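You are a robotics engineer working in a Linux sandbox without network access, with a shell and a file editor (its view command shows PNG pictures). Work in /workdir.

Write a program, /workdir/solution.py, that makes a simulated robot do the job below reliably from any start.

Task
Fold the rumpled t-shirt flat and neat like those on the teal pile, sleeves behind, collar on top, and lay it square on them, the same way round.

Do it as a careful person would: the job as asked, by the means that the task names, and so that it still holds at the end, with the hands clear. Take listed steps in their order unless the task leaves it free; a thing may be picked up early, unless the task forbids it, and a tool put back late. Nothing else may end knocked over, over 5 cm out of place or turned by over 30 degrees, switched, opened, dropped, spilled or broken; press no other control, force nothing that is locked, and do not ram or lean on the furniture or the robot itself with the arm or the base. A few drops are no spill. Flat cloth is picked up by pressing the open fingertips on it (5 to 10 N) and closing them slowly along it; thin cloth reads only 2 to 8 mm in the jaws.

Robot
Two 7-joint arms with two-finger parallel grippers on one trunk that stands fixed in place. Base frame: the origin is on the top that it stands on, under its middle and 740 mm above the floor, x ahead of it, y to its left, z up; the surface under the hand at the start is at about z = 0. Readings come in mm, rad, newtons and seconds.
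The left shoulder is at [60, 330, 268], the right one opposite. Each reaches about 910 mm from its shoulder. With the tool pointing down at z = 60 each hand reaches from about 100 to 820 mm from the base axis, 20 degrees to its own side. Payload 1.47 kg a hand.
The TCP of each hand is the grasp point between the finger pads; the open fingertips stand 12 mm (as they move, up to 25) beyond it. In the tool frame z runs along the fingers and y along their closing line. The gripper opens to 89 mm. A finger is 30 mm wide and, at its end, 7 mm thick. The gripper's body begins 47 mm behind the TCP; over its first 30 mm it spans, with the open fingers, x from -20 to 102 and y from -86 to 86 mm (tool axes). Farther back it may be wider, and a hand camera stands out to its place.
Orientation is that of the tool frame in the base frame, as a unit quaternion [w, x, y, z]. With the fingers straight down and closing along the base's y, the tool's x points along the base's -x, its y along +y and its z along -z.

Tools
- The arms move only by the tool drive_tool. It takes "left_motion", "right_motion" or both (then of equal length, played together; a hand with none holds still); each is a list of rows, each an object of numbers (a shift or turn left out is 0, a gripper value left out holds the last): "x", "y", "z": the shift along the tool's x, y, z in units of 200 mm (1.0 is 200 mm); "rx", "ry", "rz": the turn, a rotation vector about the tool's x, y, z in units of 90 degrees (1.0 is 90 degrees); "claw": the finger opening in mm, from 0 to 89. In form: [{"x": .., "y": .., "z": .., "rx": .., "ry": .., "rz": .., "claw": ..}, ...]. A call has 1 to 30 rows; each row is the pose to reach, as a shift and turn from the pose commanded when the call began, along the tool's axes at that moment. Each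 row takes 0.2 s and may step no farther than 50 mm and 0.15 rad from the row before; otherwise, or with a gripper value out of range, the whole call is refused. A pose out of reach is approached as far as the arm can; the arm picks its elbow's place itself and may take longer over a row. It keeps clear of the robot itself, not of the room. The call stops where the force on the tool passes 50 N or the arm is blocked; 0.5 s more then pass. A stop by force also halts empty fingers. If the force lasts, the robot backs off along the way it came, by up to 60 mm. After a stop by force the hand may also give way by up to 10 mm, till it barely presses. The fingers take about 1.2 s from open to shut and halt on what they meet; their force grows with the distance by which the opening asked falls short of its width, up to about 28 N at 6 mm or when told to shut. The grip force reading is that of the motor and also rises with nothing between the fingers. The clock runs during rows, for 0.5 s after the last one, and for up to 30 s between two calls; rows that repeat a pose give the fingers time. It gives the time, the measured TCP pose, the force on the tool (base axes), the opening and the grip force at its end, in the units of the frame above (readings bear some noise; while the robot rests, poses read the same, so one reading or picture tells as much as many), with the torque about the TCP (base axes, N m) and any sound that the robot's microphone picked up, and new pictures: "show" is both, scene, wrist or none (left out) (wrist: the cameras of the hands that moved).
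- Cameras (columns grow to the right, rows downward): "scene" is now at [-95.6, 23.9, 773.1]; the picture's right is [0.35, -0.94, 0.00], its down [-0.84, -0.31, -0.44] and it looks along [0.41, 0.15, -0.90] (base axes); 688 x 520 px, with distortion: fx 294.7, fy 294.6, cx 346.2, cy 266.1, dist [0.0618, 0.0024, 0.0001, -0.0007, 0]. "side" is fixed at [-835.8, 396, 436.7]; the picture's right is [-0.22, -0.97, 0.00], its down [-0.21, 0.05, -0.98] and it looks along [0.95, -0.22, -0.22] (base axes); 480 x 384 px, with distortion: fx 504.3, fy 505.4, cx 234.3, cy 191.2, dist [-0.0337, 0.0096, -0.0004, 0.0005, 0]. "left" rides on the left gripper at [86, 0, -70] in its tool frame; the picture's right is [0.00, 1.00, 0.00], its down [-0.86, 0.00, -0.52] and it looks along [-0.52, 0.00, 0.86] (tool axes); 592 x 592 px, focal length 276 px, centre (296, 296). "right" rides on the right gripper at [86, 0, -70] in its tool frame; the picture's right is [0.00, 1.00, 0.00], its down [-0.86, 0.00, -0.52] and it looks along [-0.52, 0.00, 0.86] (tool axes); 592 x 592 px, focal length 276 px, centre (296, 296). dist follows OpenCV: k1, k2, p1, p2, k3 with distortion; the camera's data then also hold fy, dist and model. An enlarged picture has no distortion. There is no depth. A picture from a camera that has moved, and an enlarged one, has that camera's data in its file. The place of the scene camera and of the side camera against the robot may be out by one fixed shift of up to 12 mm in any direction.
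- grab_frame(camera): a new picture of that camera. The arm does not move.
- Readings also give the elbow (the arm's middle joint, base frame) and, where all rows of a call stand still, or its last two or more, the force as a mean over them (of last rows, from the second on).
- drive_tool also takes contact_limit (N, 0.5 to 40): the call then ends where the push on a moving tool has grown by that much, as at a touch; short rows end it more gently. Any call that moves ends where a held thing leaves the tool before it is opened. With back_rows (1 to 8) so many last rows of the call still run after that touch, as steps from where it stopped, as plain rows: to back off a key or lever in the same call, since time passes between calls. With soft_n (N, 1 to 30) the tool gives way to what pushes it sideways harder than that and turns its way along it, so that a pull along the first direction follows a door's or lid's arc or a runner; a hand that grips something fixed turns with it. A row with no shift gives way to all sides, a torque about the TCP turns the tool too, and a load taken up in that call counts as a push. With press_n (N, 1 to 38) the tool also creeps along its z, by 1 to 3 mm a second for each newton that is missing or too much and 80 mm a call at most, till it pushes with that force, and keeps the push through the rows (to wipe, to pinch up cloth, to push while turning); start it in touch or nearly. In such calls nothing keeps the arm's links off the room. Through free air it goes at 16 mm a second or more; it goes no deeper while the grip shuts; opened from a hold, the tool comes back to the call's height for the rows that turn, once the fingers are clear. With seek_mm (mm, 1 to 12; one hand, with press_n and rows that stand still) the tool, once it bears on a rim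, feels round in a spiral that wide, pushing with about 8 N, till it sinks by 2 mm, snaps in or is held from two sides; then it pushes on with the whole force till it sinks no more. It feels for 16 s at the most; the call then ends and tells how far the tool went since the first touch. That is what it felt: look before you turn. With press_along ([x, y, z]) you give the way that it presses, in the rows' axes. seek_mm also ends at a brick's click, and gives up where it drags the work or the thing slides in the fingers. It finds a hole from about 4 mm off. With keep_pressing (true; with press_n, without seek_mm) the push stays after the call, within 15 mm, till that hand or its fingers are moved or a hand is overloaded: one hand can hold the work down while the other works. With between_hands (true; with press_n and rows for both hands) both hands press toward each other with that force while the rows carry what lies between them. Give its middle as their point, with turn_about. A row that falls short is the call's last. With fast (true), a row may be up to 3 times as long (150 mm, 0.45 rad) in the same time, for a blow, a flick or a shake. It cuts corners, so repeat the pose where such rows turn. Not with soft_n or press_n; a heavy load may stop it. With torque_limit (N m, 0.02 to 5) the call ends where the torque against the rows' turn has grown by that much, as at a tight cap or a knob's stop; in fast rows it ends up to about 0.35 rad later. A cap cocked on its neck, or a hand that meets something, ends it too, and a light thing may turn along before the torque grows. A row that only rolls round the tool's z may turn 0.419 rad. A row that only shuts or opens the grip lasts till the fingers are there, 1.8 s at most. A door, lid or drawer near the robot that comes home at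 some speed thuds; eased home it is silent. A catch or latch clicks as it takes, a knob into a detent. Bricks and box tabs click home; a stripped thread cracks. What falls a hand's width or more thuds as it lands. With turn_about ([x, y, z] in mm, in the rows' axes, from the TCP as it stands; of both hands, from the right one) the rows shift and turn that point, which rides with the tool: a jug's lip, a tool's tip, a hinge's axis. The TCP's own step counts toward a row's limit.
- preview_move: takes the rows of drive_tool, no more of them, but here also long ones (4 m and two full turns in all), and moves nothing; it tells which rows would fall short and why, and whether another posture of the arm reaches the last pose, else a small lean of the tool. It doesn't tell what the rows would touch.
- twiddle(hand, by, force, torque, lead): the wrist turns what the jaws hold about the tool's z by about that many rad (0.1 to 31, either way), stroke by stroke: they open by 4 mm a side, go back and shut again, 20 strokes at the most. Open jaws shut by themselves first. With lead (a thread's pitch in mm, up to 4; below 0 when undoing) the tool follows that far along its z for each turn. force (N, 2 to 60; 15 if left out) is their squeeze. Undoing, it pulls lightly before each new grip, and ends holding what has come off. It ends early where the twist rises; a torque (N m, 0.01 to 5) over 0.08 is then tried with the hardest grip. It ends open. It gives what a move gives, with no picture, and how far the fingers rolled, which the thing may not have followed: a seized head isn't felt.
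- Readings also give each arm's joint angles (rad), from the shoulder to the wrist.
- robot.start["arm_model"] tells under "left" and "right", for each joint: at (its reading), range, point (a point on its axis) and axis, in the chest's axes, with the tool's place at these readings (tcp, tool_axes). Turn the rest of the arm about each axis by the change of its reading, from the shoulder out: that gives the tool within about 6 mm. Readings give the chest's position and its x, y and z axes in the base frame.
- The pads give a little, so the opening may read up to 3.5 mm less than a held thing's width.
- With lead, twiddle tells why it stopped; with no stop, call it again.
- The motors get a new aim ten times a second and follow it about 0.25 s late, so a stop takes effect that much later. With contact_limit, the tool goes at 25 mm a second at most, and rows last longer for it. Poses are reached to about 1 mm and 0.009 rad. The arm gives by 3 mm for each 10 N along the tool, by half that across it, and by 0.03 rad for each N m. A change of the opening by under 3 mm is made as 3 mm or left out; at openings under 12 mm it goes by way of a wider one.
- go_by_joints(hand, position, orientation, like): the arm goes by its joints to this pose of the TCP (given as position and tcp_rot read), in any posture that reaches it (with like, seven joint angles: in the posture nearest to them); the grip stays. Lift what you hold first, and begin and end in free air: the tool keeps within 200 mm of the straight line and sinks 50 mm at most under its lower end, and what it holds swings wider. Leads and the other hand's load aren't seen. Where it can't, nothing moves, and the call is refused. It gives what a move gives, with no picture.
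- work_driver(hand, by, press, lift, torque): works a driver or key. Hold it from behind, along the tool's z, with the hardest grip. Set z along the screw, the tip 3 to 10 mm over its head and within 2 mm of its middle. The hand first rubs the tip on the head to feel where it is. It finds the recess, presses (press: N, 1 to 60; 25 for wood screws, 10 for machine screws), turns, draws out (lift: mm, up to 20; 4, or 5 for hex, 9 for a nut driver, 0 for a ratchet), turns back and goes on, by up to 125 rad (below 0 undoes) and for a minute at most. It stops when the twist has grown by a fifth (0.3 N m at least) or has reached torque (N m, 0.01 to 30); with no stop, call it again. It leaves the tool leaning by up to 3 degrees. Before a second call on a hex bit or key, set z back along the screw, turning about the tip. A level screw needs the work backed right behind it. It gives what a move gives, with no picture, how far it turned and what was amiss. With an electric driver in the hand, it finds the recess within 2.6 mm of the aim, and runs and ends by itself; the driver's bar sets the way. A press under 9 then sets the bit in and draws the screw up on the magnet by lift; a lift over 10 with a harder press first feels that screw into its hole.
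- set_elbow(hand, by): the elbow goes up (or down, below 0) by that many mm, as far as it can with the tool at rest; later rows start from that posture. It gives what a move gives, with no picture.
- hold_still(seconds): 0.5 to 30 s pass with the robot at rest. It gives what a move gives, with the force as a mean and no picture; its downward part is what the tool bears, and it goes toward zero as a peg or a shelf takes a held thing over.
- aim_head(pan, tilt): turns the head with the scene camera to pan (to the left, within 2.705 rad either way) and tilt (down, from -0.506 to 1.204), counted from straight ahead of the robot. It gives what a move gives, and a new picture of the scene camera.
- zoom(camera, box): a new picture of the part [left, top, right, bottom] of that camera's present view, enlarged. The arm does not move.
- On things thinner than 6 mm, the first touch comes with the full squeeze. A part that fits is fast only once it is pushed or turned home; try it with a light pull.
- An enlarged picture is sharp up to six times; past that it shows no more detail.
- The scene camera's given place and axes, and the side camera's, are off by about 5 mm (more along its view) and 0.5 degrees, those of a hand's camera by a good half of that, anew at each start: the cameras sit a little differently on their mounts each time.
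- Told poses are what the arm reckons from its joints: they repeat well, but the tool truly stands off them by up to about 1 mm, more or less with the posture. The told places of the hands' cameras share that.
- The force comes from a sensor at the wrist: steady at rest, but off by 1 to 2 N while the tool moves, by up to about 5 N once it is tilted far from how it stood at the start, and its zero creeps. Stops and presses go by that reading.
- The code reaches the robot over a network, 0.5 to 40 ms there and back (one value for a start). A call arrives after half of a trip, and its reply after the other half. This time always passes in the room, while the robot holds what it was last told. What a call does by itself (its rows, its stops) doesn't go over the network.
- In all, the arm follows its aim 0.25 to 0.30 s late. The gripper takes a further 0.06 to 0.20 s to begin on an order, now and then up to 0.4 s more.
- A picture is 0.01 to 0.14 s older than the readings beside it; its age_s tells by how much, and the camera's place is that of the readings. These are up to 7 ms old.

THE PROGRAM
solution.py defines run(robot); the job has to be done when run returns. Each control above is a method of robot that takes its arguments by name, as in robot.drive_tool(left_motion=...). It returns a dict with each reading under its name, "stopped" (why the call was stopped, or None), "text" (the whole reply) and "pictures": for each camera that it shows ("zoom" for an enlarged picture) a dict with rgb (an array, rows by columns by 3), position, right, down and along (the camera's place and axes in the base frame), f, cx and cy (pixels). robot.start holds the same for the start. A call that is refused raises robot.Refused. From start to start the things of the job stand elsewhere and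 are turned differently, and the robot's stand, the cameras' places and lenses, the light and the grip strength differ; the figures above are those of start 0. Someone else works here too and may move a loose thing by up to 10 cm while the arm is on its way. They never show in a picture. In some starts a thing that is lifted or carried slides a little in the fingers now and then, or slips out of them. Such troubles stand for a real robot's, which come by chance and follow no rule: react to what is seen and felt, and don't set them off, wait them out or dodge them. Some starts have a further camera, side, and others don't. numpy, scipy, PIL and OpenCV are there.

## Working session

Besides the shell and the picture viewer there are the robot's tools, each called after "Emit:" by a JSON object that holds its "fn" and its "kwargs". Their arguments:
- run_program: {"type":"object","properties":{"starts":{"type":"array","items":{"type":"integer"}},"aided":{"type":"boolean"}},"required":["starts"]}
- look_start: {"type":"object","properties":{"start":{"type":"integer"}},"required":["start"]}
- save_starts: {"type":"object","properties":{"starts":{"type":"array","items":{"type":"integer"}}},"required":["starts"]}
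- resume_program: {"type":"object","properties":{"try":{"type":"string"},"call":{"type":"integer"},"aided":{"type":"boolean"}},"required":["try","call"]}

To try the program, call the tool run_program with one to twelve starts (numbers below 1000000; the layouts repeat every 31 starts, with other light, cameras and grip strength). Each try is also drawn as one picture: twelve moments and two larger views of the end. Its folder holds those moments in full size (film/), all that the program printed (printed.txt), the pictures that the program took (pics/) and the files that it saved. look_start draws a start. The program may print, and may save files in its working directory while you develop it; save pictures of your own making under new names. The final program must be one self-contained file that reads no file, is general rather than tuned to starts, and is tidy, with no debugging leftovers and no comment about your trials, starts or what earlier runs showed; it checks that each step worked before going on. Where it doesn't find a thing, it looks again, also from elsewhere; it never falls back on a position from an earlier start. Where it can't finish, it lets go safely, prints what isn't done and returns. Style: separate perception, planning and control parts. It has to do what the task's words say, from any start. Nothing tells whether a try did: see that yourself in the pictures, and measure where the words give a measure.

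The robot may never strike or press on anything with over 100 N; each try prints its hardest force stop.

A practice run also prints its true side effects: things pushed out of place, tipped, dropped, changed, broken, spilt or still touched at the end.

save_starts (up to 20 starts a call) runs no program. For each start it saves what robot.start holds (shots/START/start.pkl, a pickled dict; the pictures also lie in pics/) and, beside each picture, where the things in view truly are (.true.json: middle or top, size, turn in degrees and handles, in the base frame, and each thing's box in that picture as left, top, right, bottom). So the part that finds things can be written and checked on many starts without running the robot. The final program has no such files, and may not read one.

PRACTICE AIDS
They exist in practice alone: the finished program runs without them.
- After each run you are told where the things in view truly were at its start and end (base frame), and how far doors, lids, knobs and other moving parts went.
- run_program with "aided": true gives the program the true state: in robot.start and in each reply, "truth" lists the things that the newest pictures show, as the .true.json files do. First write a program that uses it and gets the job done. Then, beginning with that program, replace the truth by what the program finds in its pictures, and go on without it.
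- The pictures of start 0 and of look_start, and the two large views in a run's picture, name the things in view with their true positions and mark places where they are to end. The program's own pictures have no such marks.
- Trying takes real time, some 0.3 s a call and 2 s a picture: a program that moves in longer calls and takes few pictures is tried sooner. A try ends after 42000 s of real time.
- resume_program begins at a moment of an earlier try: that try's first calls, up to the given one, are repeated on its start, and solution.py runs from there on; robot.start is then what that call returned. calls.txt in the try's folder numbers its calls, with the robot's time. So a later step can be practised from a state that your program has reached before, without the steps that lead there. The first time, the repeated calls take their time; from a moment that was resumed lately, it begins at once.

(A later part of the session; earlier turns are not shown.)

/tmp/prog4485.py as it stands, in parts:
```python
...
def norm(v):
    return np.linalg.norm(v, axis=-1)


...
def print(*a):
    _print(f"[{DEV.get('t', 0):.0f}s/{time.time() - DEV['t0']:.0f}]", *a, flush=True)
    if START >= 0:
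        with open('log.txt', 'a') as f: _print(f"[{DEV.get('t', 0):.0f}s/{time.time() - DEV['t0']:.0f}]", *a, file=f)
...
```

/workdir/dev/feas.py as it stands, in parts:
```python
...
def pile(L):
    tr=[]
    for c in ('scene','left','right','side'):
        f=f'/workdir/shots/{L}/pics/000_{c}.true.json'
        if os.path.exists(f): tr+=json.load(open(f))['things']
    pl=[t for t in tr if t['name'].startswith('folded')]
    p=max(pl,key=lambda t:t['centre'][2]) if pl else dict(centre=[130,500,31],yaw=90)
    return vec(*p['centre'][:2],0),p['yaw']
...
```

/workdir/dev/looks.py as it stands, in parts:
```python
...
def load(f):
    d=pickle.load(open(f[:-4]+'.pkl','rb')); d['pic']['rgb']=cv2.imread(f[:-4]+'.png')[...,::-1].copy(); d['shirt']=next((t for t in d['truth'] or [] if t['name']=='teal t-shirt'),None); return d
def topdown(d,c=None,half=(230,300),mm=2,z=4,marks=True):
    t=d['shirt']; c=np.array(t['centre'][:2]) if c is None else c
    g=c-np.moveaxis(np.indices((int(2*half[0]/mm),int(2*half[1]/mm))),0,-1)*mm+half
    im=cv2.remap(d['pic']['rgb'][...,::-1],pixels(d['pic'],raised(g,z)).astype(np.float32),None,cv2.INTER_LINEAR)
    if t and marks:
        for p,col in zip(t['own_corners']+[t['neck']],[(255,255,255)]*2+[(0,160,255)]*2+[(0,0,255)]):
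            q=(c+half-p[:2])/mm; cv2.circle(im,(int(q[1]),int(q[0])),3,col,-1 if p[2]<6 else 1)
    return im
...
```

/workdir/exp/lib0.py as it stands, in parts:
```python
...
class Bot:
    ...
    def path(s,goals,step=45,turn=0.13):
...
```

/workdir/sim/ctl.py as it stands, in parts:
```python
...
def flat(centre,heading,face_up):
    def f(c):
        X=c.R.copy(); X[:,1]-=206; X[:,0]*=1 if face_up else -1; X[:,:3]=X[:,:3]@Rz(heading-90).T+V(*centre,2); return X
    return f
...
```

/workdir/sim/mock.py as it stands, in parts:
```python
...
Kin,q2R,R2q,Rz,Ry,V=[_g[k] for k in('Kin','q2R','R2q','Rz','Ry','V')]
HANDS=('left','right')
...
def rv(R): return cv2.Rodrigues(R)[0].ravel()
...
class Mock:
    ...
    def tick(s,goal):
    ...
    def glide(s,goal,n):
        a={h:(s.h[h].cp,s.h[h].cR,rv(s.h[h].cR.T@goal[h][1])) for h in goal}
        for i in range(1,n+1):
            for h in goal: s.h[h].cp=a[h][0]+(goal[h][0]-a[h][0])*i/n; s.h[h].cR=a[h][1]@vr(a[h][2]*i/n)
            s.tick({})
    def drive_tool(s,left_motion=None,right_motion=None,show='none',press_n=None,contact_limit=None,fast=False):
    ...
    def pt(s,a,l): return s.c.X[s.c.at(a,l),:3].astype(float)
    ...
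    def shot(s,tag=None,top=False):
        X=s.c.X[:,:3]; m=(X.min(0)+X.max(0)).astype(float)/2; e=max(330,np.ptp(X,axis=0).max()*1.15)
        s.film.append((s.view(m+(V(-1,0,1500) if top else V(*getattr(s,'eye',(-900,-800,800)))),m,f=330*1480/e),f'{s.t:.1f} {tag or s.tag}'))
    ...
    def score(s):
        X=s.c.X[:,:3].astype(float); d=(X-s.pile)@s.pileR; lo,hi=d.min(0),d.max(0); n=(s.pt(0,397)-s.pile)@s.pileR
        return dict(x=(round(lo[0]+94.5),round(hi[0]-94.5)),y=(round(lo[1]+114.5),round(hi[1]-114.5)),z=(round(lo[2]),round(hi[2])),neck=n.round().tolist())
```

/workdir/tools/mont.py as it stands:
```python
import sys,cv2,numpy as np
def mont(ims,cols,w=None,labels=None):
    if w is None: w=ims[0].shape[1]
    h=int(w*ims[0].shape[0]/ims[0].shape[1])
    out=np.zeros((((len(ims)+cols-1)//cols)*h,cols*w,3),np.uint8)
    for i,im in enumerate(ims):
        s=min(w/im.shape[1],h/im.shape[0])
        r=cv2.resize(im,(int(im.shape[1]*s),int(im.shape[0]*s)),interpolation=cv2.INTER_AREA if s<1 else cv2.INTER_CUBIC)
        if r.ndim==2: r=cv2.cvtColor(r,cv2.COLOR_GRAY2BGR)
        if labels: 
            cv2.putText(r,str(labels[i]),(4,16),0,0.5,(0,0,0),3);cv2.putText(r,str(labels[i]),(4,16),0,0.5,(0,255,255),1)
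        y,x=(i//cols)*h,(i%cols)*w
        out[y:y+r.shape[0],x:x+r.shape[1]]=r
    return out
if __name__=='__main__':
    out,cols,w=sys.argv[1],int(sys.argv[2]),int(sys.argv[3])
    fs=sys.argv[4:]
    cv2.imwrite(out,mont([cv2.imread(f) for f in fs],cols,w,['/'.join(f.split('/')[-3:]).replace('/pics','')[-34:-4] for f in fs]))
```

View /workdir/view/a.png

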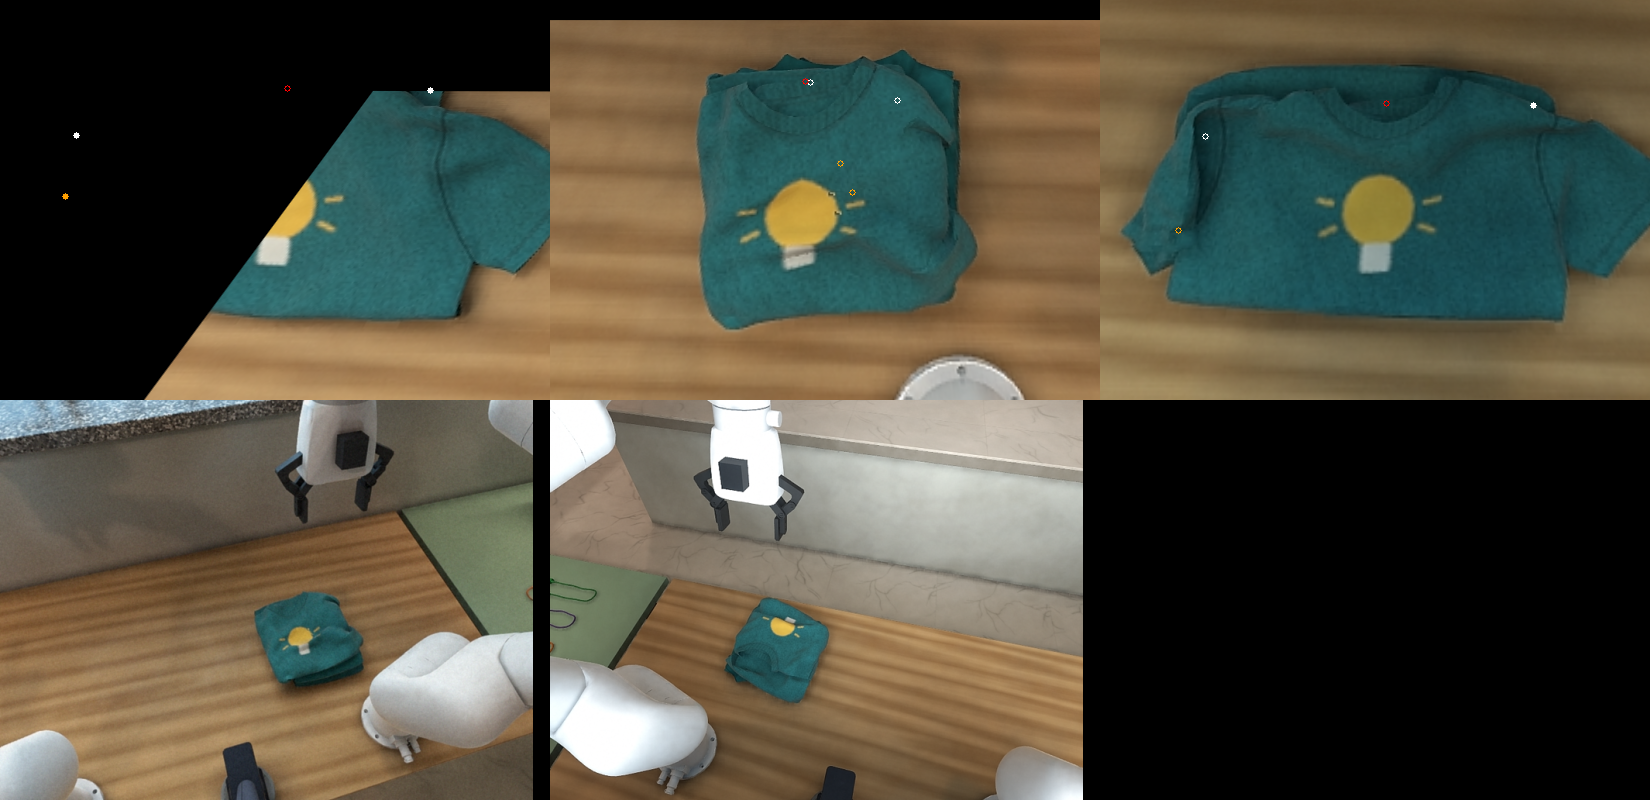

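```bash
cd /workdir; cat sim/cloth.py; cat sim/s4.py
```

```text
import numpy as np, cv2
from jit import jit
@jit
def step(X:'V',P:'V',W:'F',U:'V',n:'i',E:'I',ne:'i',D:'I',nd:'i',B:'I',KB:'F',nb:'i',C:'I',nc:'i',K:'F',G:'V',BX:'V',nbx:'i',ns:'i'):
    for it in range(ns):
        g=G[0]
        k=K[0]
        for i in range(n):
            a=X[i]
            w=W[i]
            X[i]=a+((a-P[i])*k+g)*w+U[i]*(1.0-w)
            P[i]=a
        k=K[1]
        for m in range(0,nb,3):
            i=B[m]
            j=B[m+1]
            l=B[m+2]
            a=X[i]
            b=X[j]
            c=X[l]
            d=P[i]+P[l]-P[j]-P[j]
            d=d*KB[m]+(a+c-b-b-d)*k
            X[i]=a-d*W[i]
            X[l]=c-d*W[l]
            X[j]=b+(d+d)*W[j]
        r=K[3]
        for m in range(0,nd,2):
            i=D[m]
            j=D[m+1]
            a=X[i]
            b=X[j]
            d=b-a
            d=d*(max(1.0-r*rsqrt(dot(d,d)+0.001),0.0)*K[4])
            X[i]=a+d*W[i]
            X[j]=b-d*W[j]
        r=K[2]
        for m in range(0,ne,2):
            i=E[m]
            j=E[m+1]
            a=X[i]
            b=X[j]
            d=b-a
            d=d*(0.5-0.5*r*rsqrt(dot(d,d)+0.001))
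            X[i]=a+d*W[i]
            X[j]=b-d*W[j]
        r=K[5]
        k=r*r
        for m in range(0,nc,2):
            i=C[m]
            j=C[m+1]
            a=X[i]
            b=X[j]
            d=b-a
            w=dot(d,d)
            if w<k:
                c=rsqrt(w+0.001)
                d=d*c
                w=min(r-w*c,K[9])*0.5
                c=b-P[j]-a+P[i]
                g=dot(c,d)
                c=c-d*g
                c=d*max(w*0.5-g*0.25,0.0)-c*min(0.5,K[6]*0.5*w*rsqrt(dot(c,c)+1e-12))
                X[i]=a-c*W[i]
                X[j]=b+c*W[j]
        for m in range(0,nbx,8):
            BX[m]=BX[m]+BX[m+5]
            for i in range(n):
                a=X[i]
                d=a-BX[m]
                if dot(d,d)<lane(BX[m+6],0):
                    b=dot(d,BX[m+1])*vec(1,0,0)+dot(d,BX[m+2])*vec(0,1,0)+dot(d,BX[m+3])*vec(0,0,1)
                    c=max(min(b,BX[m+4]),-BX[m+4])
                    c=b-c
                    w=dot(c,c)
                    r=lane(BX[m+6],2)
                    if w<r*r:
                        if w<0.000001:
                            g=BX[m+4]-abs(b)
                            k=min(min(lane(g,0),lane(g,1)),lane(g,2))
                            c=b*max(k-g+0.001,0.0)*vec(1,1,1)+vec(0,0,0.000001)
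                            w=r+k
                        else:
                            w=r-sqrt(w)
                        w=min(w,0.5)
                        c=c*rsqrt(dot(c,c))
                        d=lane(c,0)*BX[m+1]+lane(c,1)*BX[m+2]+lane(c,2)*BX[m+3]
                        c=a-P[i]-BX[m+5]
                        c=c-d*dot(c,d)
                        X[i]=a+(d*w-c*min(1.0,lane(BX[m+6],1)*w*rsqrt(dot(c,c)+1e-12)))*W[i]
        r=K[7]
        for i in range(n):
            a=X[i]
            w=r-lane(a,2)
            if w>0.0 and w<12.0 and lane(a,0)<K[10]:
                k=K[10]-lane(a,0)
                if k<w:
                    X[i]=a+k*vec(1,0,0)*W[i]
                else:
                    c=(a-P[i])*vec(1,1,0)
                    X[i]=a+(w*vec(0,0,1)-c*min(1.0,K[8]*w*rsqrt(dot(c,c)+1e-12)))*W[i]
    return 0
@jit
def pairs(X:'V',R:'V',n:'i',H:'I',N:'I',C:'I',cap:'i',rad:'f',skip:'f'):
    for i in range(16384):
        H[i]=-1
    nc=0
    s=1.0/rad
    for i in range(n):
        a=X[i]
        q=a*s+1000.0
        cx=int(q)
        cy=int(lane(q,1))
        cz=int(lane(q,2))
        for dz in range(-1,2):
            for dy in range(-1,2):
                for dx in range(-1,2):
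                    j=H[(cx+dx+(cy+dy)*61+(cz+dz)*3733)&16383]
                    while j>=0:
                        d=X[j]-a
                        if dot(d,d)<rad*rad:
                            d=R[j]-R[i]
                            if dot(d,d)>skip and nc<cap:
                                C[nc]=i
                                C[nc+1]=j
                                nc+=2
                        j=N[j]
        j=(cx+cy*61+cz*3733)&16383
        N[i]=H[j]
        H[j]=i
    return nc
HALF=[(0,0),(161,0),(163,247),(206,230),(263,297),(146,380),(56,412),(30,400),(0,397)]
class Cloth:
    def __init__(s,lg=12.0,h=8.0,dt=0.0005,mu=0.5,mu_self=0.3,half=HALF,air=3.0):
        s.h=h; s.dt=dt; poly=np.array(half+[(-x,y) for x,y in half[-2:0:-1]],np.float32); s.poly=poly
        idx={}
        for j in range(int(470/h)):
            for i in range(-int(300/h),int(300/h)+1):
                if cv2.pointPolygonTest(poly,(i*h,j*h+1.),True)>=-0.5: idx[i,j]=len(idx)
        Q=[(idx[i,j],idx[i+1,j],idx[i+1,j+1],idx[i,j+1]) for i,j in idx if all(k in idx for k in((i+1,j),(i+1,j+1),(i,j+1)))]
        s.n=n=len(idx); s.R=np.zeros((n,4),np.float32); s.R[:,:2]=np.array(list(idx))*h+[0,1]; s.idx=idx
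        s.tri=np.array([t for q in Q for t in((q[0],q[1],q[2]),(q[0],q[2],q[3]))])
        def lines(d,k,mod):
            L=[((i if d[0] else j)%mod,[idx[i+m*d[0],j+m*d[1]] for m in range(k)]) for i,j in idx if all((i+m*d[0],j+m*d[1]) in idx for m in range(k))]
            return [l for _,l in sorted(L,key=lambda t:t[0])]
        s.E=np.array(lines((1,0),2,2)+lines((0,1),2,2),np.int32).ravel(); s.D=np.array(lines((1,1),2,2)+lines((1,-1),2,2),np.int32).ravel()
        b1=lines((1,0),3,3)+lines((0,1),3,3); b2=lines((1,1),3,3)+lines((1,-1),3,3)
        k=9810*lg**3/h**4*dt*dt
        s.B=np.array(b1+b2,np.int32).ravel(); s.KB=np.repeat([k*2/3]*len(b1)+[k/6]*len(b2),3).astype(np.float32)
        s.rad=2.0; s.dia=0.80*h
        s.K=np.array([1-air*dt,0.01,h,h*2**.5,0.3,s.dia,mu_self,s.rad,mu,0.15,1e4],np.float32)
        s.G=np.array([[0,0,-9810*dt*dt,0]],np.float32)
        s.X=s.R.copy(); s.X[:,2]=s.rad; s.P=s.X.copy(); s.U=np.zeros_like(s.X); s.W=np.ones(n,np.float32)
        s.H=np.zeros(16384,np.int32); s.N=np.zeros(n,np.int32); s.C=np.zeros(200000,np.int32); s.BX=np.zeros((64,4),np.float32); s.nb=0; s.Xb=None
    def run(s,ns):
        if s.Xb is None or np.abs(s.X-s.Xb).max()>1.6:
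            s.nc=pairs(s.X,s.R,s.n,s.H,s.N,s.C,len(s.C)-2,s.dia+4.0,(1.5*s.h)**2); s.Xb=s.X.copy()
        step(s.X,s.P,s.W,s.U,s.n,s.E,len(s.E),s.D,len(s.D),s.B,s.KB,len(s.B),s.C,s.nc,s.K,s.G,s.BX,s.nb*8,ns)
    def at(s,a,l): return int(np.argmin(np.hypot(s.R[:,0]-a,s.R[:,1]-l)))
if __name__=='__main__':
    import time
    c=Cloth(); print(c.n); c.X[:,2]+=0; i=c.at(-160,0); c.W[i]=0; c.U[i]=[0,0,250*c.dt,0]
    t=time.time()
    for k in range(250): c.run(20)
    print(time.time()-t,c.nc,c.X[:,2].min(),c.X[i],np.isnan(c.X).any())
    c.W[i]=1
    t=time.time()
    for k in range(250): c.run(20)
    print(time.time()-t,c.nc,c.X[:,2].max(),np.abs(c.X-c.P).max()/c.dt,np.ptp(c.X,axis=0))
import sys,time; from mock import *; from ctl import *
film=[]
for lg,w,l in((10,45,294),(13,45,294),(16,45,294),(13,80,294)):
    a=95
    m=Mock(25,state=pack((310,-200),180,'half',top=222),lg=lg); m.pile=V(320,130,0); m.pileR=Rz(90); b=Ctl(m); m.still=0; m.hold_still(1); m.warn=lambda *a:None
    b.jgo('left',V(420,400,300),180); b.jgo('right',V(300,-300,200),180); h='right'
    P={h:min(m.pt(-a,l),m.pt(a,l),key=lambda p:p[1])}
    b.pinch(P,{h:V(0,1)},w=w,yaws={h:180}); print(b.last['right_opening'])
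    X=b.pos(h)[0]+10; yc=130; z0=42+24
    def W(v,z,**k): b.mv(**{h:dict(p=V(X,yc-v,z0+z),**k)})
    b.mv(**{h:dict(p=V(X,-150,250))}); W(100,385,lean=(0,0)); m.hold_still(1); m.eye=(900,-800,400); m.shot(f'{lg} {w}')
    W(75,360); W(-108,185); m.eye=(-900,-200,300); m.shot(); W(0,105,lean=(0,15)); m.shot(); W(100,8,lean=(0,35)); m.shot()
    b.claw([h],25); b.mv(**{h:dict(p=b.pos(h)-b.R(h)[:,2]*70)}); b.mv(**{h:dict(p=b.pos(h)+V(0,-150,100))})
    m.eye=(900,-600,600); m.shot(); m.shot('',True); print(m.score()); film+=m.film
m.film=film; m.save('/workdir/view/a.png',6,330)
```

```bash
cd /workdir; python - <<'E'
import sys; sys.path.insert(0,'dev'); from looks import *
for f in ['25/015','28/015','7/025','7/017','25/025','25/012','28/012','3/020','2/029','25/020']:
    d=load('runs/010_start'+f+'_look.png'); print(f,d['shirt'])
ims=[topdown(load('runs/010_start'+f+'_look.png'),half=(230,300),mm=0.9) for f in ['28/015','25/015','28/012','22/012','7/013','7/017']]
cv2.imwrite('view/a.png',mont(ims,3,666))
E
grep -A14 'ERRAND turn' runs/010_start28/log.txt | cut -c1-200
```

```text
25/015 {'name': 'teal t-shirt', 'centre': [308.0, -203.0, 9.0], 'corners': [[169.0, -42.0, 5.0], [154.0, -354.0, 23.0], [409.0, -388.0, 14.0], [389.0, -11.0, 6.0]], 'top_z': 38.0, 'own_corners': [[197.0, -39.0, 15.0], [191.0, -338.0, 10.0], [387.0, -378.0, 1.0], [382.0, -31.0, 1.0]], 'lies_open': 0.67, 'neck': [458.0, -227.0, 10.0]}
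28/015 {'name': 'teal t-shirt', 'centre': [279.0, -158.0, 8.0], 'corners': [[137.0, -306.0, 23.0], [355.0, -354.0, 9.0], [394.0, -12.0, 3.0], [133.0, -13.0, 4.0]], 'top_z': 35.0, 'own_corners': [[189.0, 8.0, 17.0], [173.0, -282.0, 17.0], [364.0, -346.0, 7.0], [344.0, -21.0, 1.0]], 'lies_open': 0.65, 'neck': [437.0, -200.0, 16.0]}
7/025 {'name': 'teal t-shirt', 'centre': [350.0, 204.0, 9.0], 'corners': [[433.0, 351.0, 11.0], [284.0, 386.0, 2.0], [285.0, 18.0, 2.0], [365.0, -38.0, 1.0]], 'top_z': 38.0, 'own_corners': [[401.0, 340.0, 9.0], [426.0, 77.0, 2.0], [365.0, -38.0, 1.0], [326.0, 361.0, 30.0]], 'lies_open': 0.47, 'neck': [427.0, 195.0, 8.0]}
7/017 {'name': 'teal t-shirt', 'centre': [238.0, 167.0, 5.0], 'corners': [[317.0, -16.0, 2.0], [421.0, 287.0, 8.0], [141.0, 426.0, 15.0], [149.0, -96.0, 13.0]], 'top_z': 25.0, 'own_corners': [[156.0, 423.0, 8.0], [327.0, 205.0, 16.0], [158.0, -99.0, 20.0], [423.0, 275.0, 6.0]], 'lies_open': 0.64, 'neck': [340.0, 37.0, 2.0]}
25/025 {'name': 'teal t-shirt', 'centre': [244.0, -199.0, 7.0], 'corners': [[137.0, 62.0, 4.0], [161.0, -456.0, 19.0], [332.0, -370.0, 2.0], [438.0, -76.0, 2.0]], 'top_z': 35.0, 'own_corners': [[278.0, -142.0, 2.0], [137.0, 62.0, 4.0], [439.0, -87.0, 2.0], [166.0, -446.0, 14.0]], 'lies_open': 0.65, 'neck': [363.0, -323.0, 2.0]}
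25/012 {'name': 'teal t-shirt', 'centre': [230.0, -224.0, 9.0], 'corners': [[146.0, 50.0, 15.0], [159.0, -443.0, 10.0], [334.0, -396.0, 13.0], [390.0, -110.0, 4.0]], 'top_z': 34.0, 'own_corners': [[154.0, 53.0, 9.0], [379.0, -111.0, 2.0], [316.0, -389.0, 1.0], [267.0, -204.0, 1.0]], 'lies_open': 0.54, 'neck': [183.0, -406.0, 2.0]}
28/012 {'name': 'teal t-shirt', 'centre': [213.0, -164.0, 8.0], 'corners': [[162.0, -361.0, 16.0], [319.0, -349.0, 2.0], [373.0, -48.0, 3.0], [145.0, 121.0, 2.0]], 'top_z': 35.0, 'own_corners': [[145.0, 121.0, 2.0], [361.0, -49.0, 2.0], [309.0, -354.0, 1.0], [257.0, -150.0, 1.0]], 'lies_open': 0.56, 'neck': [162.0, -341.0, 22.0]}
3/020 {'name': 'teal t-shirt', 'centre': [233.0, -226.0, 9.0], 'corners': [[188.0, 37.0, 12.0], [195.0, -477.0, 2.0], [380.0, -364.0, 3.0], [206.0, 42.0, 13.0]], 'top_z': 29.0, 'own_corners': [[195.0, -477.0, 2.0], [278.0, -267.0, 1.0], [195.0, 42.0, 12.0], [364.0, -348.0, 1.0]], 'lies_open': 0.49, 'neck': [326.0, -105.0, 2.0]}
2/029 {'name': 'teal t-shirt', 'centre': [199.0, 3.0, 8.0], 'corners': [[100.0, -227.0, 7.0], [299.0, -161.0, 2.0], [293.0, 165.0, 9.0], [140.0, 219.0, 18.0]], 'top_z': 33.0, 'own_corners': [[299.0, -161.0, 2.0], [129.0, -212.0, 3.0], [316.0, -1.0, 1.0], [289.0, 165.0, 2.0]], 'lies_open': 0.51, 'neck': [172.0, 197.0, 2.0]}
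25/020 {'name': 'teal t-shirt', 'centre': [219.0, -185.0, 7.0], 'corners': [[118.0, 11.0, 13.0], [154.0, -431.0, 14.0], [393.0, -302.0, 2.0], [372.0, -9.0, 5.0]], 'top_z': 32.0, 'own_corners': [[369.0, -19.0, 8.0], [390.0, -292.0, 2.0], [173.0, -411.0, 1.0], [158.0, 8.0, 17.0]], 'lies_open': 0.61, 'neck': [265.0, -201.0, 6.0]}
[146s/2396] ERRAND turn over ('left', 'right') pinch [251.  16.   0.] 143 246 landing [ 458. -147.  417.] [ 168. -147.   25.] 90 {'left': 1, 'right': 1}
[162s/2618]    pinched l: [151.  89.   6.] o=4.8 F=[-0.6, -0.8, 7.4] r: [349. -56.   2.] o=3.7 F=[-2.1, -0.9, 9.2]
[166s/2774]    held l: [457. -24. 414.] o=4.4 F=[0.3, 0.0, -0.8] r: [ 459. -273.  412.] o=3.7 F=[-0.2, 0.4, -0.1]
[168s/2826]    stopped: stopped in row 5 (left hand): the force on the tool changed by as much as was asked; the commanded pose now lies on the row's line, as far along as the tool got
[169s/2848]    held l: [456. -14. 414.] o=4.4 F=[-0.1, -0.8, -0.2] r: [ 459. -281.  412.] o=3.7 F=[0.0, 1.0, -0.3]
[169s/2853]       truth {'own_corners': [[463.0, 14.0, 413.0], [459.0, -286.0, 415.0], [471.0, -328.0, 89.0], [432.0, 3.0, 105.0]], 'neck': [465.0, -179.0, 41.0], 'top_z': 433.0}
[170s/2895]    held l: [458. -14. 417.] o=4.4 F=[-0.4, -1.3, 0.4] r: [ 459. -280.  418.] o=3.7 F=[-0.1, 1.5, -0.4]
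[173s/2988]    held l: [169. -12.  97.] o=4.4 F=[0.2, -1.1, 0.1] r: [ 169. -282.   97.] o=3.7 F=[-0.2, 2.9, 0.3]
[174s/3025]    held l: [167. -14.  25.] o=3.9 F=[0.5, -0.9, -0.1] r: [ 168. -281.   25.] o=3.7 F=[-0.2, 2.3, 0.6]
[188s/3132] shirt at [ 287. -173.] area 995 seen 1.00 len 408 neck [433. -99.] 21 fit 5.7 up True prints [[-102.0, -28.0]] hem [[138.0, -295.0], [148.0, -42.0]] fit 4.6
[188s/3132]       truth {'own_corners': [[189.0, 8.0, 17.0], [173.0, -282.0, 17.0], [364.0, -346.0, 7.0], [344.0, -21.0, 1.0]], 'neck': [437.0, -200.0, 16.0], 'top_z': 35.0}
[188s/3132]       cheat neck [ 448. -186.] 1 fit 6.3
[188s/3135] ERRAND halve ('left', 'right') pinch [ 404. -178.    0.] 87 231 landing [ 423. -186.  385.] [ 385. -186.   12.] 90 {'left': 0, 'right': 1}
[207s/3357]    pinched l: [410. -64.   3.] o=3.2 F=[-1.1, 0.0, 6.7] r: [ 399. -293.    2.] o=3.2 F=[-1.8, -1.2, 9.0]
[211s/3477]    held l: [421. -71. 381.] o=3.2 F=[-0.2, 0.0, -0.1] r: [ 423. -302.  382.] o=2.8 F=[-0.2, -0.1, -0.1]
```

View /workdir/view/a.png

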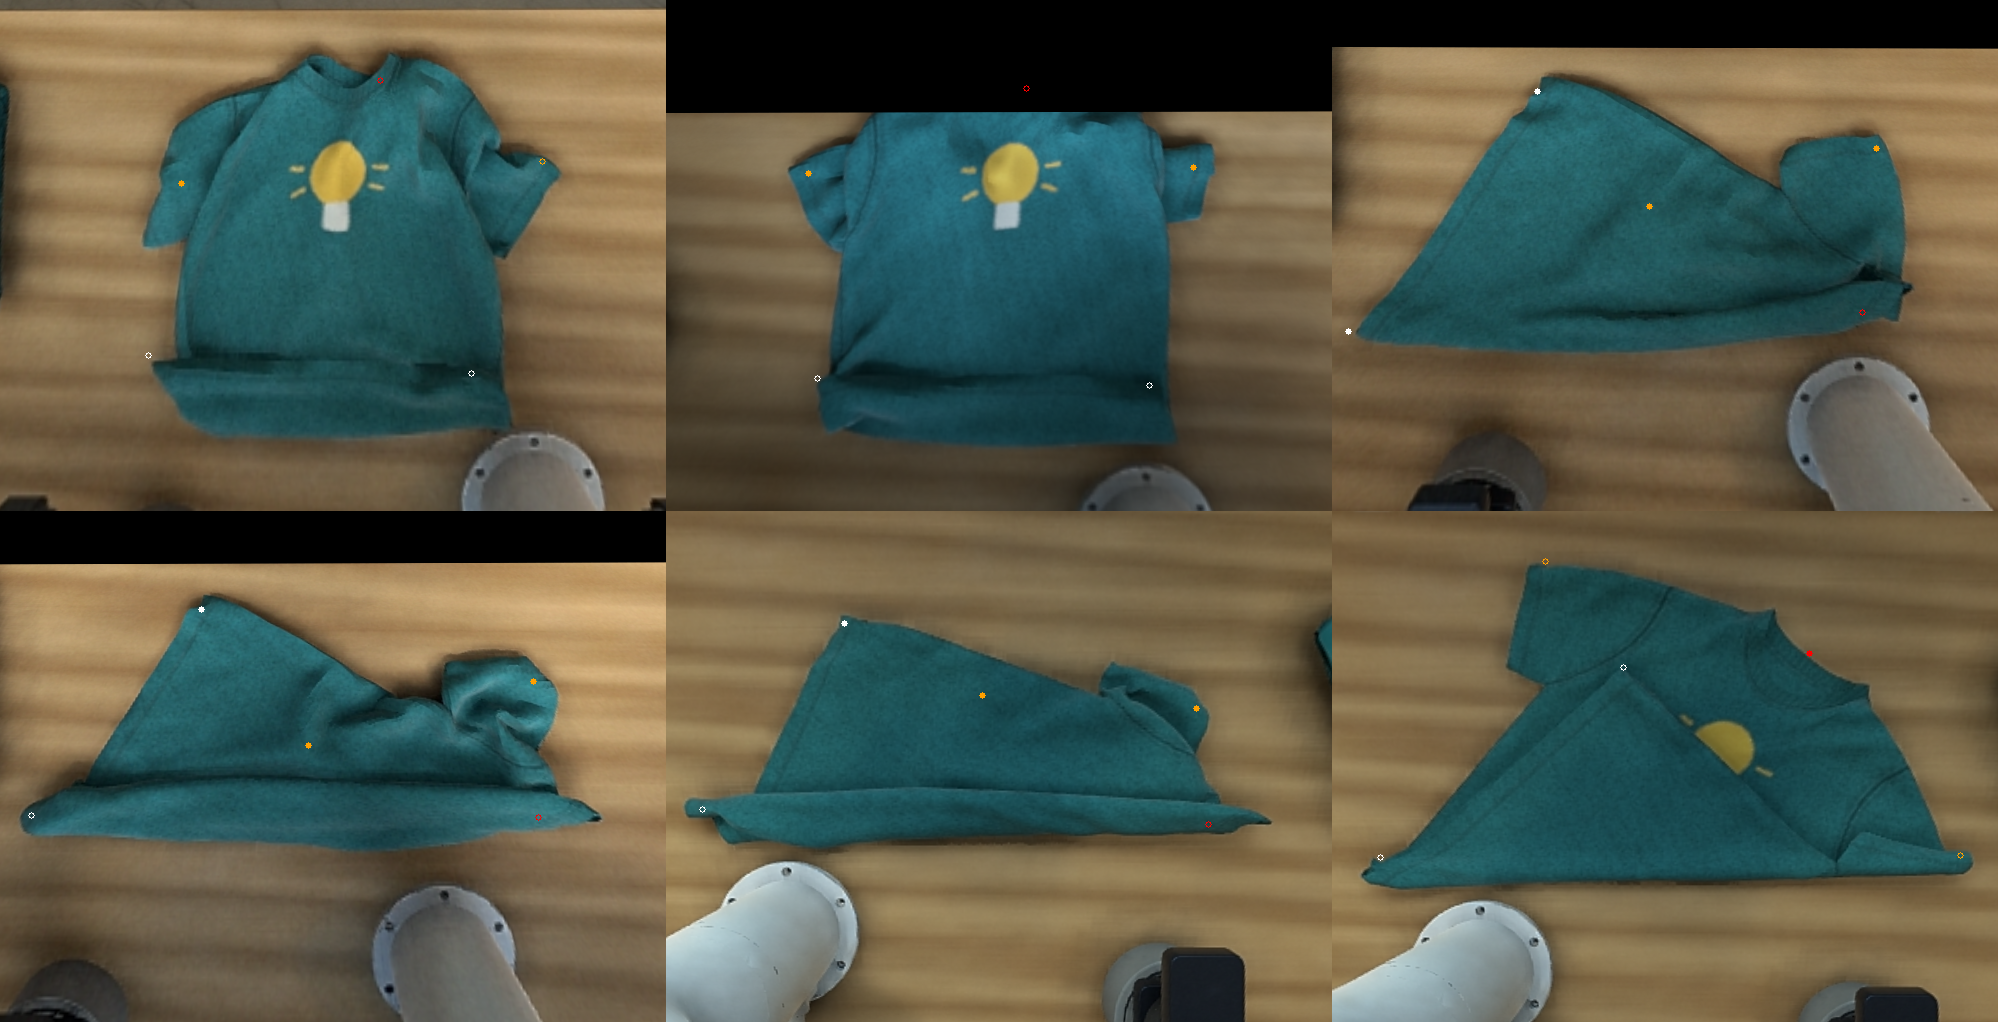

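```bash
cd /workdir; cat > sim/ideal.py <<'E'
import os; os.environ['OMP_NUM_THREADS']='1'
import sys,time; sys.path[:0]=['/workdir/sim']
from mock import *; import ctl
def taxes(heading,roll=0,pitch=0): return Rot.from_euler('ZXY',[heading,roll,pitch],degrees=True).as_matrix()@np.diag([1.,-1,-1])
def tw(h): return V(np.cos(np.radians(h)),np.sin(np.radians(h)),0)
class Ideal(Mock):
    """floating hands; bar poses are (centre xyz, heading, gap, roll)"""
    def __init__(s,state,pile=(300,-500,0),**k):
        Mock.render,r=(lambda *a,**k:None),Mock.render
        super().__init__(1,state=state,**{'lg':16,**k}); Mock.render=r
        s.edge=2000; s.c.K[10]=2000; s.pile=V(*pile[:2],0); s.pileR=Rz(pile[2]-90); s.warn=lambda *a:None
        for h,H in s.h.items(): H.p=H.cp=H.ap=V(300,400*(1 if h=='left' else -1),600)
        s.settle(1)
    def links(s,H): return []
    def settle(s,t): s.still=0; [s.tick({}) for _ in range(int(t*100))]
    def goal(s,hands,c,heading,gap,roll=0):
        R=taxes(heading,roll); return {h:(V(*c)+tw(heading)*sg*gap/2-25*R[:,2],R) for h,sg in(('left',1),('right',-1)) if h in hands}
    def go(s,c,heading=None,gap=None,roll=0,v=150,wait=.4):
        s.heading=s.heading if heading is None else heading; s.gap=s.gap if gap is None else gap
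        g=s.goal(s.hands,c,s.heading,s.gap,roll); n=max(int(max(max(np.linalg.norm(g[h][0]-s.h[h].cp)/v,np.linalg.norm(rv(s.h[h].cR.T@g[h][1]))/.7) for h in g)*100),5)
        s.glide(g,n); [s.tick({}) for _ in range(int(wait*100))]
    def jump(s,c,heading,gap,w,hands=HANDS):
        s.hands,s.heading,s.gap=hands,heading,gap
        for h,(p,R) in s.goal(hands,c,heading,gap).items(): H=s.h[h]; H.p=H.cp=H.ap=p; H.R=H.cR=R; H.w=H.wt=H.weff=w
    def pinch(s,c,heading,gap,w=45,hands=HANDS,z=0):
        s.jump((*c[:2],z+70),heading,gap,w,hands); s.go((*c[:2],z+8))
        rows=[{'claw':float(w)}]*3+[{'claw':float(w*f)} for f in(.75,.5,.25,0)]
        s.solve=lambda H,p,R,note=None:(p,R); s.check=lambda:None
        s.drive_tool(**{h+'_motion':rows for h in hands},press_n=7)
        return [round(s.h[h].w,1) for h in hands]
    def release(s,w=30,back=70):
        for h in s.hands: s.h[h].wt=w
        s.settle(.9); s.glide({h:(s.h[h].cp-s.h[h].cR[:,2]*back,s.h[h].cR) for h in s.hands},60); s.glide({h:(s.h[h].cp+V(0,0,100),s.h[h].cR) for h in s.hands},50); s.settle(.5)
        for h,H in s.h.items(): H.p=H.cp=H.ap=V(300,1400*(1 if h=='left' else -1),600)
        s.settle(.5)
def save(film,cols,w=300): cv2.imwrite('/workdir/view/a.png',mont([f[0] for f in film],cols,w,[f[1] for f in film]))
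E
cat > sim/d1.py <<'E'
from ideal import *
film=[]
def A(lg):
    m=Ideal(ctl.flat((300,0),0,True),lg=lg); x0=94   # hem at x0, collar at 506
    print(m.pinch((x0+192,0),90,230)); m.go((412,0,255)); m.go((402,0,220)); m.shot('A%d'%lg); m.go((200,0,12),roll=30); m.release(); m.shot('',True)
    X=m.c.X; c=(X[:,0].min()+X[:,0].max())/2; y=m.pt(0,272)[1]; print('half',np.ptp(X[:,0]),X[:,2].max())
    print(m.pinch((c-9,y+95),0,142)); m.go((c-9,y+50,330)); W=lambda a,z,**k:m.go((291,-500+a,42+z),**k)
    W(100,385); m.shot(); W(75,360); W(-108,185); m.shot(); W(0,105,roll=-15); W(100,8,roll=-33); m.shot(); m.release(); m.eye=(-900,-600,500); m.shot(); m.shot('',True); print(m.score()); return m.film
def D(lg,gap=130):
    m=Ideal(ctl.flat((300,0),0,True),lg=lg); x0=94
    print(m.pinch((x0+200,95),0,300)); m.go((294,50,330)); W=lambda a,z,**k:m.go((294,a,z),**k)
    W(100,385); m.shot('D%d'%lg); W(75,360); W(-108,185); W(0,105,roll=-15); W(100,8,roll=-33); m.release(); m.shot('',True)
    X=m.c.X; y=(X[:,1].min()+X[:,1].max())/2; print('strip',np.ptp(X[:,1]),X[:,2].max(),m.pt(0,272)-y)
    print(m.pinch((X[:,0].max()-215,y),90,gap)); m.go((330,y,260)); m.go((412,-500,300)); m.shot(); m.go((402,-500,262)); m.go((300,-500,160),roll=15); m.shot(); m.go((195,-500,54),roll=30); m.shot(); m.release(); m.eye=(-900,-600,500); m.shot(); m.shot('',True); print(m.score()); return m.film
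for a in sys.argv[1:]: film+=eval(a)
save(film,7,280)
E
time python sim/d1.py "A(16)" "D(16)" "A(13)" "D(13)"
```

```text
[np.float64(3.9), np.float64(3.9)]
half 227.98856 15.101756
[np.float64(5.8), np.float64(7.0)]
{'x': (-29, -2), 'y': (-7, -3), 'z': (19, 67), 'neck': [-7.0, 94.0, 44.0]}
[np.float64(3.9), np.float64(4.4)]
strip 210.71321 12.683177 [351.50365448   2.41328239  -5.60727692]
[np.float64(8.3), np.float64(7.7)]
{'x': (-43, 44), 'y': (-35, -19), 'z': (2, 62), 'neck': [-2.0, 78.0, 44.0]}
[np.float64(3.9), np.float64(3.9)]
half 227.43547 14.182842
[np.float64(7.2), np.float64(7.0)]
{'x': (-55, 3), 'y': (-2, 0), 'z': (2, 69), 'neck': [-31.0, 97.0, 44.0]}
[np.float64(3.9), np.float64(4.6)]
strip 209.08179 10.972208 [352.08013535   1.23946381  -4.83478832]
[np.float64(8.1), np.float64(7.7)]
{'x': (-42, 39), 'y': (-25, -18), 'z': (2, 72), 'neck': [-2.0, 79.0, 44.0]}
real	1m2.129s
user	1m1.729s
sys	0m0.168s
```

View /workdir/view/a.png

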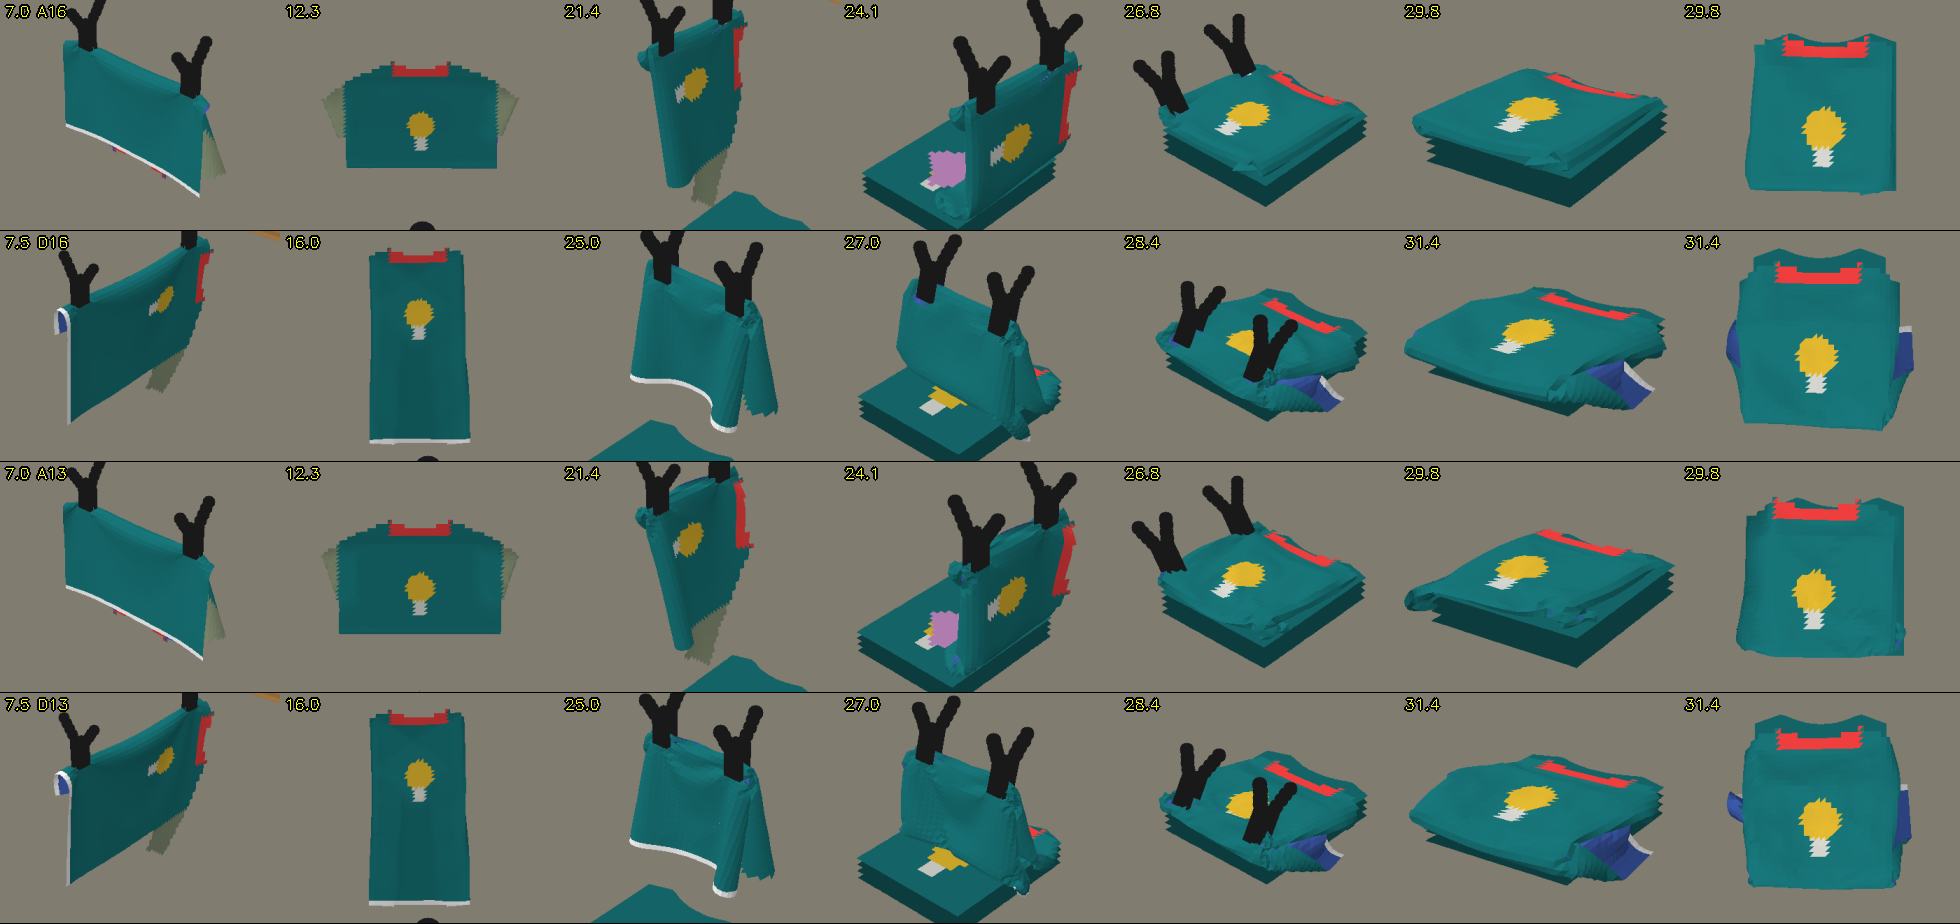

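```bash
cd /workdir; time python sim/d1.py "A(21)" "A(25)" "A(30)" "D(25)"
```

```text
[np.float64(3.9), np.float64(3.9)]
half 227.12558 22.581402
[np.float64(5.8), np.float64(7.0)]
{'x': (-32, -4), 'y': (-10, -3), 'z': (32, 72), 'neck': [-16.0, 93.0, 44.0]}
[np.float64(3.9), np.float64(3.9)]
half 229.50078 25.495539
[np.float64(5.2), np.float64(8.1)]
{'x': (-40, -3), 'y': (-16, -5), 'z': (18, 81), 'neck': [-26.0, 90.0, 44.0]}
[np.float64(3.9), np.float64(3.9)]
half 226.42448 30.594063
[np.float64(5.2), np.float64(6.5)]
{'x': (-86, -25), 'y': (-28, 2), 'z': (2, 74), 'neck': [-79.0, 95.0, 44.0]}
[np.float64(3.9), np.float64(4.4)]
strip 202.1359 23.553074 [ 3.52421383e+02 -2.08235741e-01 -4.46637440e+00]
[np.float64(7.2), np.float64(7.5)]
{'x': (-54, 57), 'y': (-31, -3), 'z': (2, 80), 'neck': [2.0, 95.0, 44.0]}
real	1m0.674s
user	1m0.374s
sys	0m0.127s
```

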